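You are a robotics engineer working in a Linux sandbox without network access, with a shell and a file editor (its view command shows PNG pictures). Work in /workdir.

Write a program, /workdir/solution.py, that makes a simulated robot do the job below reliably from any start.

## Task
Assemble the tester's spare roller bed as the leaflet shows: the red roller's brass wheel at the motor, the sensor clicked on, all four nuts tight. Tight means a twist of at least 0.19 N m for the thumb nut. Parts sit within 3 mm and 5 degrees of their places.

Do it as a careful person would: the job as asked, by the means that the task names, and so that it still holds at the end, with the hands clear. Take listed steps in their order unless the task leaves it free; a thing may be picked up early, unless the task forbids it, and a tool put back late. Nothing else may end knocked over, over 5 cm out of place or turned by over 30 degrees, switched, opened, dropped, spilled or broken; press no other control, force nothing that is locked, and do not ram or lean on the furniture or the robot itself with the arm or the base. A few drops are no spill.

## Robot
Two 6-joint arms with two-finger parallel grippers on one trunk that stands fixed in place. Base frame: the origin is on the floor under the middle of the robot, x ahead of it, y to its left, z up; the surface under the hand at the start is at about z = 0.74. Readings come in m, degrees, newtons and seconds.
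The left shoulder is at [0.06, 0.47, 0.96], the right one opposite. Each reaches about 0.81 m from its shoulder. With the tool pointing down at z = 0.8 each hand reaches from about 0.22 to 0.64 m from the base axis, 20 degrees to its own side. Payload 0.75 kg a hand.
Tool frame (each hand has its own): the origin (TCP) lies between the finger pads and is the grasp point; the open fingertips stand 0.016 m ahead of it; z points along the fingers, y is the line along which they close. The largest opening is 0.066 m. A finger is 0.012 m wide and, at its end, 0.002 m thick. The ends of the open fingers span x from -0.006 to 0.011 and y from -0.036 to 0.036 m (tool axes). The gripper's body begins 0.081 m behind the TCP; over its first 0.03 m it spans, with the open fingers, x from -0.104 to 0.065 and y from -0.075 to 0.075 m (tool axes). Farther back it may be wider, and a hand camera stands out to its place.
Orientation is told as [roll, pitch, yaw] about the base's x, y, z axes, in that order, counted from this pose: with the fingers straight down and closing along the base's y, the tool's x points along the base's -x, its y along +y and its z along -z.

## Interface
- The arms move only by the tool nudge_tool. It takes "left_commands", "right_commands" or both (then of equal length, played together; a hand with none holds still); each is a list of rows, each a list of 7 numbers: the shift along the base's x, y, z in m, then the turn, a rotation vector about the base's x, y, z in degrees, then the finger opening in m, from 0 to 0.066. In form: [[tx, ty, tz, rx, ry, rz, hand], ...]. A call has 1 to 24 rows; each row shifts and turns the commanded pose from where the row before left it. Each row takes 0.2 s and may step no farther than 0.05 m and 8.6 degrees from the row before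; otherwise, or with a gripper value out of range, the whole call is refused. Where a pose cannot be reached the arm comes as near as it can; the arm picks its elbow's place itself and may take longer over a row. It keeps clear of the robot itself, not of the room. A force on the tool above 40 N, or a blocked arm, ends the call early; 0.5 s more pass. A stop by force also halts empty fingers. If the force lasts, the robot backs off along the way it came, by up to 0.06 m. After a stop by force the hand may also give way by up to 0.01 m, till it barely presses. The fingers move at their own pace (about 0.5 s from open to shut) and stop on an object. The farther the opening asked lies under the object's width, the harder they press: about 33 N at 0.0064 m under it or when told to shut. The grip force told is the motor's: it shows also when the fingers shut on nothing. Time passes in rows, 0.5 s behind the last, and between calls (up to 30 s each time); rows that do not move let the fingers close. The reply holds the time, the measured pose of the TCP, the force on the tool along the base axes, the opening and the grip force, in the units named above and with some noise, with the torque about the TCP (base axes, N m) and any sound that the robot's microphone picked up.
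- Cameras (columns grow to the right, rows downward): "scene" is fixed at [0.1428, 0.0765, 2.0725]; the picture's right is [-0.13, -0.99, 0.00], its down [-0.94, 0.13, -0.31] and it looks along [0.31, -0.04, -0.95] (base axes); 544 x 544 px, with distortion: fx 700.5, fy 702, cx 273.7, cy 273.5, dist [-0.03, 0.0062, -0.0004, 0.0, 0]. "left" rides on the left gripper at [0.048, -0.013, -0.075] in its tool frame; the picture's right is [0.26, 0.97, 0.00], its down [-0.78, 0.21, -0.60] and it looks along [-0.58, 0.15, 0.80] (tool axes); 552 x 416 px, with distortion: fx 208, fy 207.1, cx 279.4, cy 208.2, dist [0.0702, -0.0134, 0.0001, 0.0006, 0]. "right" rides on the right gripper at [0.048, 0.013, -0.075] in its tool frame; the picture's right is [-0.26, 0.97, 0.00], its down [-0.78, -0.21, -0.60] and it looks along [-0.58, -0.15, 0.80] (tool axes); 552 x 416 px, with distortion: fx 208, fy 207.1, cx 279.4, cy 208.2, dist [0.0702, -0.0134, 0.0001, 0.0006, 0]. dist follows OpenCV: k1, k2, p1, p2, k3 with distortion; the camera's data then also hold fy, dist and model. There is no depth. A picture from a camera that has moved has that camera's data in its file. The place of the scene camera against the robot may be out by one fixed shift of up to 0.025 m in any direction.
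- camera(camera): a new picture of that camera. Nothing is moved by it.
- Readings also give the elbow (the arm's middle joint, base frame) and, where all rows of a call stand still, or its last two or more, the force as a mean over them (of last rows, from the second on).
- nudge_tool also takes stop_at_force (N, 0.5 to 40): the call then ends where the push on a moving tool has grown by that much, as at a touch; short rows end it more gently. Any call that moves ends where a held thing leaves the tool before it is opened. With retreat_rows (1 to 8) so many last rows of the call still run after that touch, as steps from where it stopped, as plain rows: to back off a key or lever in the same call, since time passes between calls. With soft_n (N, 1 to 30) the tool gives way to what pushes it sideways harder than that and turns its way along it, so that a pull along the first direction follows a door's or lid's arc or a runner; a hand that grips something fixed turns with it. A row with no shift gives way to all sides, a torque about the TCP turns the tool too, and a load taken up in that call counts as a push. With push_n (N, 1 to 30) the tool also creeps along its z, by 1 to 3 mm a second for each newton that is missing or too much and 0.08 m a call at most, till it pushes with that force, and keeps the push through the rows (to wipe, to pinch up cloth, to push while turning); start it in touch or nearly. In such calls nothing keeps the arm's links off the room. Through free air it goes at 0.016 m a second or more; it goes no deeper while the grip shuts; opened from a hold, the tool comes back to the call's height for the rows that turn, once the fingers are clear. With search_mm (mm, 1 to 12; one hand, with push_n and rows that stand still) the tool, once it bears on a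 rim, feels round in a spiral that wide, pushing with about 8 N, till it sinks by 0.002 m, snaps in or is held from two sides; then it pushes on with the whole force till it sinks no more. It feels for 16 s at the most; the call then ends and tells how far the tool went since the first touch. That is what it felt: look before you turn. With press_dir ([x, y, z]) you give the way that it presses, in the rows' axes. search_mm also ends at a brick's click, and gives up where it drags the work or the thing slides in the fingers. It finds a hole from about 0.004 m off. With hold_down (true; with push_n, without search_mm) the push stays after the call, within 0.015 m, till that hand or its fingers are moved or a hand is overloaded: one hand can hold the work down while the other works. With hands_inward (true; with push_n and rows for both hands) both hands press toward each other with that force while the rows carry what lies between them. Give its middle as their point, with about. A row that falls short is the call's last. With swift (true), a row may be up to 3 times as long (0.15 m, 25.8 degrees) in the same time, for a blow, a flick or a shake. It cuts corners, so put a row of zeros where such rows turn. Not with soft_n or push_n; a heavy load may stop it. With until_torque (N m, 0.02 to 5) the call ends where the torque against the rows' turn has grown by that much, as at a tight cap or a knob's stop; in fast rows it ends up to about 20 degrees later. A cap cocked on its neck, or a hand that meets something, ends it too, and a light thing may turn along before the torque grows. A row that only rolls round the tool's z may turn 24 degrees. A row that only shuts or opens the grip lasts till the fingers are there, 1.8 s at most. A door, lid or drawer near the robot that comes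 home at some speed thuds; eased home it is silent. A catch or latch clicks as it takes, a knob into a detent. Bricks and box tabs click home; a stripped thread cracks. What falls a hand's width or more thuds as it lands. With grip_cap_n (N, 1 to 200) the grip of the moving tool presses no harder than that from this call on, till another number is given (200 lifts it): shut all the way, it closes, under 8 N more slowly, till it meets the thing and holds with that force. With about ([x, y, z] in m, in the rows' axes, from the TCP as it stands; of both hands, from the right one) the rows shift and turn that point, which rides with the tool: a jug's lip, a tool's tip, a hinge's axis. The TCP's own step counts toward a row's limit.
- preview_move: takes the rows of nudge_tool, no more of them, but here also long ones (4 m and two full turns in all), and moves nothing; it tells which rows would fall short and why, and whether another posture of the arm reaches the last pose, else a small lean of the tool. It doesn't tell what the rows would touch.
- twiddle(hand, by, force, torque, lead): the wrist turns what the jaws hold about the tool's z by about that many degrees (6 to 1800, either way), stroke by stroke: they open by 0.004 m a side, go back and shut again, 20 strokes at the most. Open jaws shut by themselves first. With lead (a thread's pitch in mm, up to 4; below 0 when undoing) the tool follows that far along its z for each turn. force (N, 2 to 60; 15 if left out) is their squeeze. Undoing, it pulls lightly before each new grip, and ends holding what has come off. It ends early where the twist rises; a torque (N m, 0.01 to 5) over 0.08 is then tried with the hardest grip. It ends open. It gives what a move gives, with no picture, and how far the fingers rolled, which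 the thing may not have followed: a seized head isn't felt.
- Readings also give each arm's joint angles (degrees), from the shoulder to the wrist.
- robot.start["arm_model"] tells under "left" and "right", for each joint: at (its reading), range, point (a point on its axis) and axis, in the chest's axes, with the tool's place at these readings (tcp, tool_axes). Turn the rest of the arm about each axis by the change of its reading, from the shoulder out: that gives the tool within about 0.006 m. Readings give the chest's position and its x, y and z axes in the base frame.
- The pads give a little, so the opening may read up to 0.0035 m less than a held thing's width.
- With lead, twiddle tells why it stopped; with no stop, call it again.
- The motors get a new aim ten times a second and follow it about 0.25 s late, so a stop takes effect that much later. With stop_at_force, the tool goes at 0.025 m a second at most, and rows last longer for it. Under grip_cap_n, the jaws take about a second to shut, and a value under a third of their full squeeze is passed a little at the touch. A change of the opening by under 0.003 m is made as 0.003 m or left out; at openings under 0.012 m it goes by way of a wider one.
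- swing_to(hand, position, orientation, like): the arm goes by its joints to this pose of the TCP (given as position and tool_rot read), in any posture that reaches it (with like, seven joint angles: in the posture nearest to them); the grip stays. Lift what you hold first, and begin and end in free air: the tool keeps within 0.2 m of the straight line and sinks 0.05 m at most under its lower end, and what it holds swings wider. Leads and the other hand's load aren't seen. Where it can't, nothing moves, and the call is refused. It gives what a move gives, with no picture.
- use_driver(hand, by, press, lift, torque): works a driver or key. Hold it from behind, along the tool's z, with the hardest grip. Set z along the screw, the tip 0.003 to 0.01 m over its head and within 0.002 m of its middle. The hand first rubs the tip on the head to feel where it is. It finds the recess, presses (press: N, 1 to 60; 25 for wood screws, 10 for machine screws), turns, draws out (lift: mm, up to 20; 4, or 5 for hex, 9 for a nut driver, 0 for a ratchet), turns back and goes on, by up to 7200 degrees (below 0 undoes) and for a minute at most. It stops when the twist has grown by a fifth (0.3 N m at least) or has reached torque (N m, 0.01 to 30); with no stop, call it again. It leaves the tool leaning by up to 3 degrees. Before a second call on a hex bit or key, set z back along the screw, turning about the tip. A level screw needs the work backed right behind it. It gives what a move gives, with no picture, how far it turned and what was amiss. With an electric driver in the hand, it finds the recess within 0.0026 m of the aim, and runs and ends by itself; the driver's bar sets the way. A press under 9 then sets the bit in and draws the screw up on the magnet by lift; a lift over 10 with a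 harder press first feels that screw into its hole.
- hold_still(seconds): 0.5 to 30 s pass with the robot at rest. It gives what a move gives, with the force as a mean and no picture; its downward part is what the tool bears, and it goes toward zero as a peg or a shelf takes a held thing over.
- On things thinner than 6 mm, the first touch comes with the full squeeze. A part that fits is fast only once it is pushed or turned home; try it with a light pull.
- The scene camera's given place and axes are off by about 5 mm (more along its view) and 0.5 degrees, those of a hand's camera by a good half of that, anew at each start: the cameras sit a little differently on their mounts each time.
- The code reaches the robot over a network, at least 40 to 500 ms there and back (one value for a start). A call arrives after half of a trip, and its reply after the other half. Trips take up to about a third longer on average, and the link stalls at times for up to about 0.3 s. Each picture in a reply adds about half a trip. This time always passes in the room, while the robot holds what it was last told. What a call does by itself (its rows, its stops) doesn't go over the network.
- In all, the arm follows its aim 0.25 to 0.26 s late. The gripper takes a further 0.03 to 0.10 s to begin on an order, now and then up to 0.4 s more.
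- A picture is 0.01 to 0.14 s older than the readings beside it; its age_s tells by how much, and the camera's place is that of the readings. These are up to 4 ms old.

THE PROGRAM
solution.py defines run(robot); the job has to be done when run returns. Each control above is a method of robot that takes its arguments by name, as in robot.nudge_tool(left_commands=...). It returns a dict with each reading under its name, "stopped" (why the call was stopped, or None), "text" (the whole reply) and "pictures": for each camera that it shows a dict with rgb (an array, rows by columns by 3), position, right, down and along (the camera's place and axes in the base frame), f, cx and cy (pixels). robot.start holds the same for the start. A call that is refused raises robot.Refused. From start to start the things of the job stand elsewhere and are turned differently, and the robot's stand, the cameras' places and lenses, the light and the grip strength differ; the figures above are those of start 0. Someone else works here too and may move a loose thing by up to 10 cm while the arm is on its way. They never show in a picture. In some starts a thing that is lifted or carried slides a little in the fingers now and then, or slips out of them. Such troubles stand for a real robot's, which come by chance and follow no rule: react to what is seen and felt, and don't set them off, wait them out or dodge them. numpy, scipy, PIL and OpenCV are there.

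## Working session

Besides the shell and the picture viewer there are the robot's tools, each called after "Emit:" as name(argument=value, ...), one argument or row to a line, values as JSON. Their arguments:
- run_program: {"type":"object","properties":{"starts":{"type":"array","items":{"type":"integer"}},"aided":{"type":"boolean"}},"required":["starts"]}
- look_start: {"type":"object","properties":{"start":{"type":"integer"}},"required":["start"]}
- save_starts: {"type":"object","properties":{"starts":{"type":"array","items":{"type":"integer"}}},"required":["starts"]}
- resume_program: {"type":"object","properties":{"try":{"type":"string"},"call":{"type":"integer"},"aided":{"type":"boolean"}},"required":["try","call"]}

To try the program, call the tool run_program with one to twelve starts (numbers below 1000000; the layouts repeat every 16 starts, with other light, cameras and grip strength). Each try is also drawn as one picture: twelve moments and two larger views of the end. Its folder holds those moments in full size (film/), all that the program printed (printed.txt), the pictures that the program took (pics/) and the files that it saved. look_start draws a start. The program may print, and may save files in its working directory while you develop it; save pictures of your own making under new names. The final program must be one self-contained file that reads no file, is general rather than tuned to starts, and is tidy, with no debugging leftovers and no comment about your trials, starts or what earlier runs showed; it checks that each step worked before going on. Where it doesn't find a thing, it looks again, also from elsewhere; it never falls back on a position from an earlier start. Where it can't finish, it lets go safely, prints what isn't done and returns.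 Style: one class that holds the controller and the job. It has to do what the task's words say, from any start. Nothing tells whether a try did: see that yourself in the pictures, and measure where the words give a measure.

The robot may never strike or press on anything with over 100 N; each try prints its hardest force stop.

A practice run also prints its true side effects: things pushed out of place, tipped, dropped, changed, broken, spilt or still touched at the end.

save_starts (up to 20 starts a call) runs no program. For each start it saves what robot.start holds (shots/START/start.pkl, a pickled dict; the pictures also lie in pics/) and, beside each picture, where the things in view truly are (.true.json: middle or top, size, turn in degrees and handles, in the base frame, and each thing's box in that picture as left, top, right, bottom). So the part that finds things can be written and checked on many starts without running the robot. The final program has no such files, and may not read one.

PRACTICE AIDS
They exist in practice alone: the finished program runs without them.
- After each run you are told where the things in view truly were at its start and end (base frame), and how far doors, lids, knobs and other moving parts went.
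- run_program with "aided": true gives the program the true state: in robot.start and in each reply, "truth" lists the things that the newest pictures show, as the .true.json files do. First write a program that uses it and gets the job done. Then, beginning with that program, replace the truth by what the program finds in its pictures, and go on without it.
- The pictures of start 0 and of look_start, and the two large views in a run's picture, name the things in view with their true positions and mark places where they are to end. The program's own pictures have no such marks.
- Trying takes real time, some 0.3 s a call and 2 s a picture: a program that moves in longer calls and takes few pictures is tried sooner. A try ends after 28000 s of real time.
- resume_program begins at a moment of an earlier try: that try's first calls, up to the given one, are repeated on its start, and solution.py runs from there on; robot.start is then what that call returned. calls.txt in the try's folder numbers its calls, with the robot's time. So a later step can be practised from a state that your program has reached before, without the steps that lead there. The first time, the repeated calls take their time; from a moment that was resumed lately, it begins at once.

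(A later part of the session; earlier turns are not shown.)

```bash
cd /workdir; cat src/o_handle.py
```

```text
    # Picking up and putting down

    def miss(self, part, reason):
        """A setback that makes what was spotted at this place less credible from now on."""
        self.misses.append((part.kind, part.footing[:3, 3]))
        return RuntimeError(f"the {part.kind.name} {reason}")

    def look_at(self, arm, part):
        """A hand's view of a loose part; if that lies on the frame, the bed's own edges are left out."""
        view = self.look(arm)
        if part.on_frame:
            self.sight_frame(view)
            cover_edges(view, self.bed_shape(), inv(view.T) @ self.bed())
        return view

    def fit_loose(self, view, part, T, doubt):
        """Fits a loose part near the pose T; a fit within the bed or the table counts for nothing."""
        others = [(other.kind.shape, inv(T) @ other.T) for other in self.parts
                  if other is not part and np.linalg.norm((other.T - part.T)[:3, 3]) < 0.12]
        fit = search(view, part.kind.shape, inv(view.T) @ T, doubt, others)
        solid, eye = part.kind.shape.solids[0], inv(self.bed()) @ view.T
        core = carry(eye @ fit.T, between(solid.min(0), solid.max(0), 9)[2:-2])
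        if (hidden(self.bed_shape(), eye[:3, 3], core).mean() > 0.5
                or carry(view.T @ fit.T, solid)[:, 2].min() < TABLE - 12 * MM):
            fit.score = fit.support = 0
        return fit

    def accept(self, view, part, fit, least_score=0.35):
        """Takes a loose part's pose from a fit; False if it lies further along than was thought."""
        if fit.score < least_score or fit.support < 15:
            raise self.miss(part, "isn't where it was seen")
        slid = slid_along(view, part.kind.shape, fit, 14 * MM)
        part.T = view.T @ (slid or fit).T
        if slid:
            part.footing = pose((part.T - view.T @ fit.T)[:3, 3] * (1, 1, 0)) @ part.footing
        return not slid

    def size_up(self, view, part):
        """Finds out which way a spotted part lies: level if that fits well, or else aslant."""
        kind, options = part.kind, []
        ways = [(T, 1) for T in kind.stances] + kind.tumbles
        footing, mm = part.footing, np.maximum((6, 6, 5), 55 * np.ptp(kind.shape.points, axis=0))
        for slack, trust in ((1, 1), (5, 0.85)):
            for lift, (stance, weight) in product(part.lifts, ways):
                T = lift @ footing @ stance
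                fit = self.fit_loose(view, part, T, spread(mm, tilt_of(kind, T, slack)))
                bonus = 10 * red_eyes(view, fit.T) if kind is SENSOR else 0
                options.append((trust * weight * evidence(fit) + bonus, fit, lift, stance))
            _, best, lift, stance = max(options, key=lambda option: option[0])
            if best.score > kind.good_fit and not part.on_frame:
                break
            if best.score > 0.35:
                T = inv(lift) @ view.T @ best.T @ inv(stance)
                footing = pose((*T[:2, 3], TABLE), yawed(heading(T[:3, 0])))
        return self.accept(view, part, best, (0.49 if part.on_frame else 0.43) - 0.008 * self.attempt)

    def sight_part(self, view, part, mm, most_tilt=90):
        doubt = spread(mm, tilt_of(part.kind, part.T).clip(0, most_tilt))
        if not self.accept(view, part, self.fit_loose(view, part, part.T, doubt)):
            raise RuntimeError(f"the {part.kind.name} has moved")

    def sight_held(self, view):
        arm, part = view.arm, view.arm.held
        pads = inv(part.as_gripped) @ pose((0, 0, 0.01))
        doubt = spread((part.kind.lengthwise, 0.3, 2), (0.5, 4, 1), about=pads)
        fit = search(view, part.kind.shape, inv(arm.mount) @ part.as_gripped, doubt)
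        if fit.score < 0.33:
            raise RuntimeError(f"the {part.kind.name} doesn't sit in the hand as it should")
        part.in_hand = arm.mount @ fit.T
        return fit

    def check_grip(self, arm):
        """Makes sure that a long part is held by its middle, and which end the brass wheel is at."""
        view, part = self.look(arm), arm.held
        fit = self.sight_held(view)
        slid = slid_along(view, part.kind.shape, fit)
        if slid:
            part.in_hand = arm.mount @ slid.T
            raise RuntimeError(f"the {part.kind.name} isn't held by its middle")
        if part.kind is DRIVE_ROLLER:
            expected, reverse = (evidence(refine(view, part.kind.shape, T, T, spread(0.5, 0.2)))
                                 for T in (fit.T, fit.T @ turned(180)))
            if reverse > expected + 3:
                raise RuntimeError("the red roller is the other way round")

    def surroundings(self, part):
        return np.r_[self.obstacles(but=part), surface(self.bed_shape(), self.bed())[::2]]

    def crowding(self, goal, opening, obstacles):
        """How much nearer than 6 mm the open fingers or the gripper's body come to something."""
        x, y, z = carry(inv(goal), obstacles).T / MM
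        fingers = np.max([abs(x - 2) - 10, abs(y) - opening / MM / 2 - 9 + 0.43 * z, z - 17], 0)
        body = np.max([abs(x + 12) - 92, abs(y) - 75, z + 75], 0)
        table = (carry(goal, GRIPPER_BODY)[:, 2].min() - TABLE) / MM - 20
        return max(0, 6 - min(fingers.min(), body.min(), table))

    def best_seat(self, arm, seats, grip, rise):
        """Among equal seats on the frame, the handiest for this grip, and its cost."""
        costs = [self.awkwardness(arm, self.bed() @ seat @ grip, (0, rise)) for seat in seats]
        return seats[np.argmin(costs)], min(costs)

    def choose_grip(self, part, grips, seats=None):
        """The handiest arm and grip to take a part with, and to seat it with; None if there is none."""
        obstacles, options = self.surroundings(part), []
        whim = np.random.default_rng(self.attempt)  # so that a new attempt goes about it differently
        for arm, grip in product(self.arms, grips):
            goal = part.T @ grip
            if goal[2, 2] < -0.64:
                cost = self.awkwardness(arm, goal, (0, 0.03)) + 15 * goal[2, 1] ** 2
                options.append((cost + 0.4 * self.attempt * whim.random(), arm, grip))
        best, lowest = None, 40
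        for cost, arm, grip in sorted(options, key=lambda option: option[0]):
            if cost < lowest:
                opening = width_in(part.kind.shape, grip) + part.kind.gape
                cost += self.crowding(part.T @ grip, opening, obstacles)
            if cost < lowest:
                cost += (self.best_seat(arm, seats, grip, 0.03)[1] if seats
                         else laying_cost(part.kind, grip))
            if cost < lowest:
                best, lowest = (arm, grip), cost
        return best

    def stand_off(self, arm, part, grip):
        """Takes the open hand to where it sees all of a part."""
        arm.opening = WIDE_OPEN
        length = np.ptp(carry(inv(grip), part.kind.shape.points)[:, 0])
        goal = part.T @ grip @ pose(-0.4 * length * arm.mount[:3, 2])
        self.travel(arm, self.raised(arm, goal, part.T[2, 3] + 0.075))

    def hover(self, part, seats):
        """Brings a hand over a part; returns it, a grip, and whether that can seat it."""
        direct = self.choose_grip(part, part.kind.grips, seats)
        choice = direct or self.choose_grip(part, part.kind.rough_grips)
        if not choice:
            raise self.miss(part, "is out of reach")
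        arm, grip = choice
        self.park(but=arm)
        self.stand_off(arm, part, grip)
        return arm, grip, direct is not None

    def close_view(self, part, seats):
        """A view from over a part, or from short of a bar that has to be slid within reach first."""
        middle = part.T[:3, 3]
        arm = min(self.arms, key=lambda arm: np.linalg.norm(middle - arm.shoulder))
        way = (middle - arm.shoulder) * (1, 1, 0)
        if (part.kind is not BAR or not 0.6 < np.linalg.norm(way) < 0.73
                or self.choose_grip(part, BAR.rough_grips)):
            return self.look_at(self.hover(part, seats)[0], part)
        self.park(but=arm)
        arm.opening = WIDE_OPEN
        self.travel(arm, self.leaning(arm, middle + 0.1 * (UP - unit(way))))
        return self.look_at(arm, part)

    def sidestep(self, view, part, grip):
        """After a setback, the grip is shifted if that lets a finger in between the part and a rim."""
        if not self.attempt:
            return grip
        obstacles = np.r_[self.surroundings(part), tray_points(flatten(view))]
        whims = (2 + 0.7 * self.attempt * np.random.default_rng(self.attempt).random(3)) - (2, 0, 0)
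        grips = [grip @ pose((0, side * part.kind.leeway, 0)) for side in (0, -1, 1)]
        costs = [self.crowding(part.T @ G, view.arm.opening, obstacles) for G in grips]
        return grips[np.argmin(costs + whims)]

    def close_on(self, arm, gauge):
        """Shuts on a thing this wide, higher and higher while a rim is caught too; whether it holds."""
        self.grip(arm, 0)
        for _ in range(4):
            if 1.8 * MM < arm.width - gauge < 4.5 * MM:
                self.grip(arm, arm.width + 0.006)
                self.move(arm, pose(UP * 0.0015) @ self.tool(arm), free=False)
                self.grip(arm, 0)
        return -3.5 * MM < arm.width - gauge < 1.8 * MM

    def pick(self, arm, part, grip):
        kind, view = part.kind, self.look_at(arm, part)
        self.sight_part(view, part, 3)
        arm.opening = width_in(kind.shape, grip) + kind.gape
        entry = self.sidestep(view, part, grip)
        self.move(arm, self.raised(arm, part.T @ entry @ pose((0, 0, -0.03)), 0))
        self.sight_part(self.look_at(arm, part), part, (kind.lengthwise, 2, 2), 2)
        goal = part.T @ entry
        goal[2, 3] += max(0, TABLE - carry(goal, finger_ends(arm.opening))[:, 2].min())
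        self.move(arm, goal, step=0.015, free=False)
        self.settle(arm, goal, within=1.2 * MM, tries=2)
        if gap(goal, self.tool(arm))[2] > 4.5 * MM:
            raise RuntimeError(f"the fingers don't get down to the {kind.name}")
        if not self.close_on(arm, np.ptp(kind.shape.solids[0], axis=0)[abs(grip[:3, 1]).argmax()]):
            raise self.miss(part, "wasn't gripped")
        part.in_hand = part.as_gripped = inv(self.tool(arm)) @ part.T
        part.in_hand[1, 3] = inv(grip)[1, 3]
        arm.held = part
        self.move(arm, self.raised(arm, self.tool(arm), goal[2, 3] + 0.04), step=0.015)

    def slide(self, arm, point, way):
        """Draws a part along the table with the shut fingertips on this point of its top."""
        farthest = max(point, point + way, key=lambda end: np.linalg.norm(end - arm.shoulder))
        tool = self.leaning(arm, farthest + FINGERTIPS, rises=(0, 0.03))
        touch = pose(point, tool[:3, :3]) @ pose((-0.008, 0, 0) - FINGERTIPS)
        arm.opening = 0
        self.travel(arm, pose(UP * 0.025) @ touch)
        self.settle(arm, pose(UP * 0.008) @ touch)
        self.move(arm, pose(UP * -0.002) @ touch, step=0.004, free=False)
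        path = self.route(arm, pose(way) @ self.tool(arm), arm.q, 0.004)
        self.send({arm.name: self.aims_along(arm, path) + 12 * self.give(arm)})
        self.move(arm, self.raised(arm, pose(UP * 0.03) @ self.tool(arm), 0), step=0.01)

    def make_room(self, view, bar):
        """Slides a bar that is out of reach, or too near a tray for a finger; whether it had to."""
        corners, flat = carry(bar.T, BAR.shape.solids[0]), flatten(view)
        axes = pose(corners.mean(0), yawed(heading(bar.T[:3, 0])))
        x, y, _ = carry(inv(axes), GRID[likeness(flat, *TRAY_TINT) > 0.2]).T
        if np.sum((abs(x) < 0.135) & (abs(y) < 0.003)) > 8:  # it is in a tray, which would go along
            return False
        x, y, z = carry(inv(axes), np.r_[self.trays, tray_points(flat)]).T
        rims, home = y[(abs(x) < 0.015) & (z > 0)], carry(inv(axes), view.arm.shoulder)[:2]
        beside = rims[abs(rims) < 0.024]
        if beside.size:
            across = beside[abs(beside).argmin()] - 0.036 * np.sign(beside.mean())
        elif not self.choose_grip(bar, BAR.rough_grips):
            room = abs(rims[rims * home[1] > 0]).min(initial=0.086) - 0.036
            across = np.sign(home[1]) * min(room, abs(home[1]))
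        else:
            return False
        far = not beside.size or np.linalg.norm(home - (0, across)) > 0.655
        top = np.r_[axes[:2, 3], np.sort(corners[:, 2])[4:].mean()]
        self.slide(view.arm, top, axes[:3, :2] @ (far * home[0].clip(-0.06, 0.06), across))
        return True

    def free_place(self, arm):
        """The tool's pose that lays the held part on a clear and handy piece of the table."""
        part, options = arm.held, []
        corners = carry(part.in_hand, np.vstack(part.kind.shape.solids))
        tips, obstacles = finger_ends(arm.width), self.surroundings(part)[:, :2]
        spots = lattice(np.arange(0.28, 0.5, 0.02), arm.side * np.arange(0.1, 0.44, 0.02))
        for (rest, cost), yaw in product(part.kind.rests, range(0, 360, 30)):
            goal = turned(yaw) @ rest @ inv(part.in_hand)
            if goal[2, 2] > -0.5:
                continue
            held, body = carry(goal, np.r_[corners, tips]), carry(goal, GRIPPER_BODY)
            floor = min(held[:, 2].min(), body[:, 2].min() - 0.012)
            drop = held[:len(corners), 2].min() - floor
            footprint = np.r_[held, body[body[:, 2] < floor + 0.08]][:, :2]
            sides = ConvexHull(footprint).equations
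            beyond = (obstacles @ sides[:, :2].T + sides[:, 2]) - (spots @ sides[:, :2].T)[:, None]
            room = np.min([beyond.max(2).min(1), spots[:, 0] + held[:, 0].min() - 0.17,
                           0.52 - abs(spots[:, 1]) - abs(held[:, 1]).max()], 0)
            wrists = spots + carry(goal, (0, 0, -WRIST_BEHIND_TOOL))[:2]
            costs = (300 * (0.035 - room).clip(0) + 100 * (0.27 - wrists[:, 0]).clip(0)
                     + 10 * abs(np.linalg.norm(wrists - arm.shoulder[:2], axis=1) - 0.4))
            goal = pose((*spots[costs.argmin()], TABLE - floor)) @ goal
            cost *= self.whim.uniform(1, 1.1)
            cost += costs.min() + 300 * drop + self.awkwardness(arm, goal, (0, 0.05))
            options.append((cost, goal))
        cost, goal = min(options, key=lambda option: option[0], default=(np.inf, None))
        if cost == np.inf:
            raise RuntimeError(f"there is no place to lay the {part.kind.name} down")
        return goal

    def set_down(self, arm):
        goal = self.free_place(arm)
        self.travel(arm, pose(UP * 0.025) @ goal)
        self.settle(arm, pose(UP * 0.015) @ goal, within=3 * MM)
        self.move(arm, goal, step=0.005, free=False)
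        self.let_go(arm)

    def let_go(self, arm):
        self.press(arm, 0)
        arm.held = None
        self.grip(arm, arm.width + 0.008)
        self.move(arm, self.raised(arm, self.tool(arm) @ pose((0, 0, -0.03)), 0), step=0.01)

    # Fitting the parts

    def aim_at(self, arm, seat):
        """Looks at the held part and the frame; returns the tool's pose that seats the part."""
        view = self.look(arm)
        self.sight_held(view)
        return self.see_frame(view) @ seat @ inv(arm.held.in_hand)

    def approaches(self, arm, seat, mouth, aside=(1.2, 1.2)):
        """Again and again lines the held part up over the mouth of its seat, later a little aside."""
        self.settle(arm, pose(UP * (mouth + 0.007)) @ self.aim_at(arm, seat), within=3 * MM)
        for way in ((0, 0), (0, 0), (1, 0), (-1, 0), (0, 1), (0, -1), (0, 0), (2, 0), (-2, 0), (0, 0)):
            goal = self.aim_at(arm, pose((*np.multiply(way, aside) * MM, 0)) @ seat)
            above = pose(UP * (mouth + 0.004)) @ goal
            self.settle(arm, above, within=0.8 * MM)
            yield goal
            self.move(arm, pose(UP * 0.002) @ above, step=0.004, free=False)
        raise RuntimeError(f"the {arm.held.kind.name} won't go on")

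    def lower(self, arm, goal, height):
        """Lowers the held part to this height over its seat; whether it got there."""
        self.move(arm, pose(UP * (height - 0.003)) @ goal, step=0.004, free=False)
        return gap(goal, self.tool(arm))[2] < height + 0.004

    def looks_seated(self, arm, seat, within):
        return gap(self.aim_at(arm, seat), self.tool(arm))[2] < within

    def holds_fast(self, arm):
        """Tries the held part with a light pull."""
        here = self.tool(arm)
        self.move(arm, pose(UP * 0.006) @ here, step=0.003, free=False)
        return gap(here, self.tool(arm))[2] < 0.0025

    def click_sensor(self, arm, seat):
        for goal in self.approaches(arm, seat, 0.008):
            if self.lower(arm, goal, 0.001):
                for force in (25, 32):
                    self.press(arm, 8, 16, 22, force, force, force)
                    if "snap" in self.reply["text"]:
                        return
                if self.holds_fast(arm):
                    return

    def lay_roller(self, arm, seat):
        for goal in self.approaches(arm, seat, 0.014):
            if self.lower(arm, goal, 0) and self.looks_seated(arm, seat, 0.004):
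                return

    def lay_bar(self, arm, seat):
        """Once on its studs, the bar is kept outward so that it can't land on a roller's end."""
        outward = pose(1.8 * MM * np.sign(seat[1, 3]) * self.bed()[:3, 1])
        for goal in self.approaches(arm, seat, 0.02, aside=(2.4, 1.2)):
            stages = (goal, 0.011), (outward @ goal, 0.007), (outward @ goal, 0.002)
            if all(self.lower(arm, *stage) for stage in stages) and self.looks_seated(arm, seat, 0.0065):
                return

    def start_nut(self, arm, seat):
        for goal in self.approaches(arm, seat, 0):
            if not self.lower(arm, goal, -0.001):
                continue
            stud = pose(carry(goal, arm.held.in_hand[:3, 3]))
            self.move(arm, *(stud @ pose(UP * -0.003) @ turned(-angle) @ inv(stud) @ goal
                             for angle in (8, 16, 24)), free=False)
            if self.holds_fast(arm):
                return

    def fetch(self, kind, seats):
        """Picks a part up so that it can be seated, laying it down anew as often as that takes."""
        for turn_no in range(7):
            part = self.find(kind)
            view = self.close_view(part, seats)
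            if not self.size_up(view, part):
                continue
            if not (kind is BAR and turn_no < 2 and self.make_room(view, part)):
                arm, grip, direct = self.hover(part, seats)
                if kind is SENSOR and not direct:  # only from here may its eyes or its socket show
                    self.size_up(self.look_at(arm, part), part)
                    arm, grip, direct = self.hover(part, seats)
                self.pick(arm, part, grip)
                if direct:
                    return arm, part
                self.set_down(arm)
            self.survey()
        raise RuntimeError(f"the {kind.name} can't be gripped so that it fits")

    def stays_seated(self, arm, part):
        """Looks from above whether a roller or bar that was let go lies in its seat."""
        part.T = self.bed() @ part.seat
        self.stand_off(arm, part, inv(part.in_hand))
        view = self.look(arm)
        self.sight_frame(view)
        guess, others = inv(view.T) @ self.bed() @ part.seat, [(self.bed_shape(), inv(part.seat))]
        fit = search(view, part.kind.shape, guess, spread(2, part.kind.tilt), others)
        corners = part.kind.shape.solids[0]
        error = np.linalg.norm(carry(fit.T, corners) - carry(guess, corners), axis=1).max()
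        return fit.score > 0.45 and error < 6 * MM and not slid_along(view, part.kind.shape, fit)

    def fit_part(self, kind, seat):
        """Fetches a part and seats it; if it doesn't stay there, it is listed as a loose one again."""
        seats = [seat @ T for T in kind.alike]
        arm, part = self.fetch(kind, seats)
        self.check_grip(arm)
        part.seat, cost = self.best_seat(arm, seats, inv(part.in_hand), 0)
        if cost == np.inf:
            raise RuntimeError(f"the {kind.name} can't be seated from this grip")
        self.travel(arm, self.raised(arm, self.bed() @ part.seat @ inv(part.in_hand), PLATE_TOP + 0.085))
        methods = {SENSOR.name: self.click_sensor, BAR.name: self.lay_bar, NUT.name: self.start_nut}
        try:
            methods.get(kind.name, self.lay_roller)(arm, part.seat)
        except RuntimeError:
            if kind is SENSOR or arm.width > 5 * MM:  # else it left the fingers and may be in its seat
                raise
        self.parts = [other for other in self.parts if other is not part]
        self.let_go(arm)
        if kind is SENSOR or kind is NUT or self.stays_seated(arm, part):
            part.turned, part.missed, self.least_merit = 0, 0, FAIR_MERIT
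            self.fitted.append(part)
        else:
            part.footing = pose(UP * (TABLE - PLATE_TOP)) @ self.bed() @ pose(seat[:3, 3] * (1, 1, 0))
            self.note(part, UP)
            self.dropped.add(kind.name)
```

```bash
cd /workdir; cat src/p_nuts.py; cat src/n_pull.py
```

```text
    # Screwing the nuts down

    def twist_on(self, arm):
        return self.reply[arm.name + "_ft_torque"][2]

    def stroke_grip(self, arm, top):
        """The grip that a stroke begins with: upright, or leaning a bit where the arm is too short."""
        outward = heading(top - arm.shoulder)
        for lean in range(7):
            grip = turned(np.degrees(outward), -lean) @ grip_at(-11, STROKE / 2)
            if self.stretch(arm, pose(top + UP * 0.03) @ grip) < WRIST_REACH + 0.008:
                return grip
        raise RuntimeError("the nut is out of reach")

    def take_nut(self, arm, nut, grip):
        """Centres the tool on a nut that is on its stud, and grips it."""
        sunk = min(0.5 + THREAD_PITCH * nut.turned / 360, STUD_TOP - RAIL_TOP - BAR_HEIGHT)
        nut.seat[2, 3] = (STUD_TOP + NUT_HEIGHT - sunk) * MM
        view = self.look(arm)
        guess = inv(view.T) @ self.bed() @ nut.seat
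        fit = search(view, NUT.shape, guess, spread((3, 3, 1), (0.5, 0.5, 0.01)))
        nut.missed = nut.missed + 1 if fit.score < 0.42 else 0
        if nut.missed > 1:
            self.fitted.pop()
        if nut.missed:
            raise RuntimeError("the nut doesn't show on its stud")
        goal = pose((view.T @ fit.T)[:3, 3]) @ grip
        if gap(goal, self.tool(arm))[2] > 0.01:
            self.settle(arm, pose(UP * 0.02) @ goal)
        self.settle(arm, goal, within=1.2 * MM)
        self.grip(arm, 0)
        if not 0.02 < arm.width < 0.028:
            raise RuntimeError("the nut wasn't gripped")
        self.press(arm, 0)

    def run_nut(self, arm, nut):
        """One long stroke, slower near the seat; whether the nut came up against something."""
        pieces = 1 if nut.turned + STROKE < SLOW_FROM else 2
        for _ in range(pieces):
            before = arm.q[5]
            step = 23 if nut.turned + STROKE / pieces < SLOW_FROM else 8
            free = self.roll(arm, STROKE / pieces, step, until_torque=0.15)
            nut.turned += abs(np.degrees(arm.q[5] - before))
            if not free or self.twist_on(arm) > 0.2:
                return True
        return False

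    def wring_nut(self, arm):
        """Turns on in small steps until the nut is tight or the pads slip; returns the highest twist."""
        highest = 0
        for _ in range(8):
            self.roll(arm, 4, step=2)
            highest = max(highest, self.twist_on(arm))
            if highest > FULL_TWIST:
                break
        return highest

    def screw_down(self, nut):
        top = (self.bed() @ nut.seat)[:3, 3]
        arm = min(self.arms, key=lambda arm: np.linalg.norm(top - arm.shoulder))
        grip = self.stroke_grip(arm, top)
        above = pose(top + UP * 0.03) @ grip
        self.park(but=arm)
        arm.opening = NUT_GAPE
        self.travel(arm, above)
        self.settle(arm, above, within=3 * MM)
        snug, twists = False, []
        for _ in range(20):
            self.take_nut(arm, nut, grip)
            if snug:
                twists.append(self.wring_nut(arm))
                snug = twists[-1] > 0.17
            else:
                snug = self.run_nut(arm, nut)
            self.grip(arm, NUT_GAPE)
            if max(twists, default=0) > FULL_TWIST or sum(t > SURE_TWIST for t in twists) > 2:
                self.move(arm, pose(UP * 0.03) @ self.tool(arm), step=0.01)
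                if nut.turned < LEAST_TURN:
                    raise RuntimeError("a nut is tight before it is down")
                return
            if carry(self.tool(arm), FINGERTIPS)[2] < PLATE_TOP + (RAIL_TOP + BAR_HEIGHT + 5) * MM:
                self.move(arm, pose(UP * 0.006) @ self.tool(arm))
            self.roll(arm, arm.side * np.degrees(arm.aim[5]) - STROKE / 2)
        raise RuntimeError("the nut doesn't get tight")

    # The job

    def recover(self):
        """Puts away what a hand holds, withdraws, and looks at everything anew."""
        for arm in self.arms:
            self.rest(arm)
            if arm.held and arm.width > 0.005:
                self.move(arm, self.raised(arm, self.tool(arm), TRAVEL_HEIGHT), step=0.01)
                self.set_down(arm)
            elif arm.held:
                self.dropped.add(arm.held.kind.name)
            arm.held = None
            if arm.opening == 0:
                self.grip(arm, min(arm.width + 0.008, WIDE_OPEN))
        self.park()

    def persist(self, step, *arguments):
        """Does a step; after a setback it starts afresh, and after every third it calibrates anew."""
        for self.attempt in range(10):
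            try:
                if self.attempt:
                    self.recover()
                if not self.calibrated or self.attempt in (3, 6, 9):
                    self.calibrate()
                elif self.attempt:
                    self.loosen_frame(3, 1)
                    self.find_frame()
                    self.survey()
                return step(*arguments)
            except (RuntimeError, ValueError, self.robot.Refused) as setback:
                reason = setback
        raise RuntimeError(reason)

    def calibrate(self):
        self.reset_state()
        for arm in self.arms:
            self.rest(arm)
            self.find_fingers(arm)
        self.find_frame()
        for arm in self.arms:
            self.study_frame(arm)
        self.find_frame()
        self.survey()
        self.calibrated = True

    def add_part(self, index):
        kind, seat = LEAFLET[index]
        for _ in range(3):
            if len(self.fitted) == index:
                self.fit_part(kind, seat)
        if len(self.fitted) == index:
            raise RuntimeError(f"the {kind.name} doesn't stay in its seat")
        if kind is NUT:
            self.screw_down(self.fitted[index])

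    def assemble(self):
        done = 0
        try:
            self.persist(self.bring_frame_near)
            for done in range(len(LEAFLET)):
                self.persist(self.add_part, done)
            print("The roller bed is assembled.")
        except RuntimeError as setback:
            print(f"Stopped: {setback}. Not done:", ", ".join(kind.name for kind, _ in LEAFLET[done:]))
        try:
            self.recover()
        except (RuntimeError, self.robot.Refused) as setback:
            print(f"The hands aren't parked: {setback}.")


def run(robot):
    RollerBedJob(robot).assemble()

    # Pulling the frame within reach

    def study_frame(self, arm):
        """Looks at the frame from three sides, which shows how the arm's readings are off."""
        self.park(but=arm)
        seen = 0
        for height, swing in ((0.16, 0), (0.12, 0.8), (0.1, -0.8)):
            middle = self.bed()[:3, 3]
            outward = heading(middle - arm.shoulder)
            point = middle + yawed(outward + swing / 2) @ (-0.07, 0, height)
            self.travel(arm, self.leaning(arm, point, outward + swing))
            seen += self.sight_frame(self.look(arm)) is not None
        if seen < 2:
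            raise RuntimeError("the frame isn't where it was seen")

    def obstacles(self, but=None):
        parts = [surface(part.kind.shape, part.T) for part in self.parts if part is not but]
        return np.vstack([*parts, self.trays, UP])

    def unhandiness(self, spots):
        """How far (mm) the places on the frame are out of easy reach, for rows of x, y, yaw."""
        def placed(points):
            flat = np.array(points)[:, :2] @ (1, 1j)
            return (spots[:, :2] @ (1, 1j))[:, None] + np.exp(1j * spots[:, 2:]) * flat

        def beyond(arm, points, reach):
            shoulder = arm.shoulder + self.state[arm.shift]
            return (abs(placed(points) - shoulder[:2] @ (1, 1j)) - reach).clip(0) / MM

        left, right = (beyond(arm, STUDS, 0.565) for arm in self.arms)
        far = np.minimum(left, right) ** 2 / 20
        near = sum(weight * (x - placed(STUDS).real).clip(0) / MM
                   for x, weight in ((0.245, 1), (0.265, 0.3)))
        bars = beyond(self.right, STUDS * (0, 1, 1), 0.575)
        rollers = beyond(self.left, [(x * MM, 0) for x in NOTCHES], 0.585)
        middle = beyond(self.right, [(0, 0)], 0.575)
        return (np.c_[near, far, middle].sum(1)
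                + 0.15 * bars.sum(1) + 0.08 * rollers.sum(1) + 0.02 * right.sum(1))

    def best_spot(self):
        """Where to pull the frame along a clear straight way, and what that gains."""
        here = self.state[BED]
        square = here[2] - wrap(here[2], np.pi / 2)
        spots = lattice(np.arange(0.3, 0.42, 0.005), np.arange(-0.08, 0.07, 0.005), [square])
        points = self.obstacles()[:, :2] @ (1, 1j)
        points = points[abs(points - (here[:2] @ (1, 1j) + 0.35) / 2) < 0.32]
        cost = self.unhandiness(spots)
        for t in np.arange(0.125, 1.1, 0.125):
            way = here + t * (spots - here)
            local = (points - (way[:, :2] @ (1, 1j))[:, None]) * np.exp(-1j * way[:, 2:]) - 0.0185j
            outside = np.maximum(abs(local.real) - 0.114, abs(local.imag) - 0.0956)
            cost += 0.3 * (10 - outside.min(1, initial=1) / MM).clip(0)
        return spots[cost.argmin()], self.unhandiness(here[None])[0] - cost.min()

    def take_frame(self):
        """Each hand grips one of the two nearest rail ends."""
        bed = self.bed()
        teeth = sorted(STUDS * (0.945, 1, 0.32), key=lambda tooth: carry(bed, tooth)[0])[:2]
        teeth = np.array(sorted(teeth, key=lambda tooth: -carry(bed, tooth)[1]))
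        width = 0.016 if teeth[0, 1] == teeth[1, 1] else 0.0345
        if teeth[:, 1].min() > 0:
            teeth[:, 0] = teeth[:, 0].clip(-0.05)  # clear of the motor
        across = np.degrees(heading(teeth[0] - teeth[1]))
        for arm, tooth in zip(self.arms, teeth):
            options = [pose(tooth) @ grip_at(-2, across + 90 * (arm.side - 1), lean, roll)
                       for roll in (0, -6, 6, -12, 12) for lean in range(22, 46, 2)]
            grip = next((G for G in options if self.reaches(arm, bed @ G, (0, 0.04))), None)
            if grip is None:
                raise RuntimeError("the frame is out of reach")
            arm.opening = width + 0.011
            self.travel(arm, pose(UP * 0.045) @ bed @ grip)
            goal = self.see_frame(self.look(arm)) @ grip
            self.settle(arm, pose(UP * 0.025) @ goal)
            self.move(arm, goal, step=0.015)
            self.settle(arm, goal, within=2.5 * MM)
        for arm in self.arms:
            self.grip(arm, 0)
        if any(abs(arm.width - width) > 4 * MM for arm in self.arms):
            raise RuntimeError("the frame isn't in the fingers")

    def feel_frame(self, held):
        """Takes the held frame's place from where the fingertips are; returns how far it has come."""
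        ends = [carry(self.tool(arm), FINGERTIPS) for arm in self.arms]
        teeth = [carry(grip, FINGERTIPS) for grip in held]
        yaw = heading(ends[0] - ends[1]) - heading(teeth[0] - teeth[1])
        x, y, _ = np.mean(ends, 0) - yawed(yaw) @ np.mean(teeth, 0)
        change = wrap((x, y, yaw) - self.state[BED])
        self.state[BED] += change
        return np.linalg.norm(change[:2])

    def pull_frame(self, spot):
        """Pulls in short stages; the aims lead by as much as the soft joints fall behind."""
        start = self.state[BED].copy()
        self.take_frame()
        self.loosen_frame(8, 3)
        held = [inv(self.bed()) @ self.tool(arm) for arm in self.arms]
        widths = [arm.width for arm in self.arms]
        way = (spot - start) * (1, 1, 0)
        leads, steer = np.zeros((2, 6)), np.zeros(3)
        for arm, lead in zip(self.arms, leads):
            sideways = np.cross(unit(self.tool(arm)[:3, 3] - arm.shoulder), unit(way))[2]
            lead[0] = -arm.side * WAIST_LEAD * sideways
        stages = int(np.linalg.norm(way) / 0.025) + 1
        for stage in range(1, stages + 5):
            wanted, aims = start + min(stage / stages, 1) * (spot - start), {}
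            for arm, lead, grip in zip(self.arms, leads, held):
                aim = self.joints_for(arm, frame_at(*wanted + steer) @ grip) + lead + arm.sag
                aims[arm.name] = np.linspace(arm.aim, aim, 5)[1:]
            if self.send(aims):
                break
            progress, behind = self.feel_frame(held), wanted - self.state[BED]
            stuck = stage > stages + 1 and progress < 0.8 * MM
            if stuck or stage >= stages and np.linalg.norm(behind * (1, 0.8, 0.06)) < 4 * MM:
                break
            for arm, lead, grip in zip(self.arms, leads, held):
                lag = self.joints_for(arm, frame_at(*wanted) @ grip) - arm.q
                lead[:] = (lead + 0.6 * lag).clip(-1.2 * WAIST_LEAD, 1.2 * WAIST_LEAD)
            steer = np.clip(steer + behind * (0, 0.6, 1), (0, -0.012, -0.12), (0, 0.012, 0.12))
        self.send({arm.name: [arm.q + arm.sag] for arm in self.arms})
        for arm, width in zip(self.arms, widths):
            self.grip(arm, width + 0.011)
        self.park()

    def see_frame(self, view):
        bed = self.sight_frame(view)
        if bed is None:
            raise RuntimeError("the frame isn't where it was seen")
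        return bed

    def bring_frame_near(self):
        for worthwhile in (10, 45, 45):
            spot, gain = self.best_spot()
            if gain < worthwhile:
                return
            self.park()
            self.pull_frame(spot)
            self.find_frame()
```

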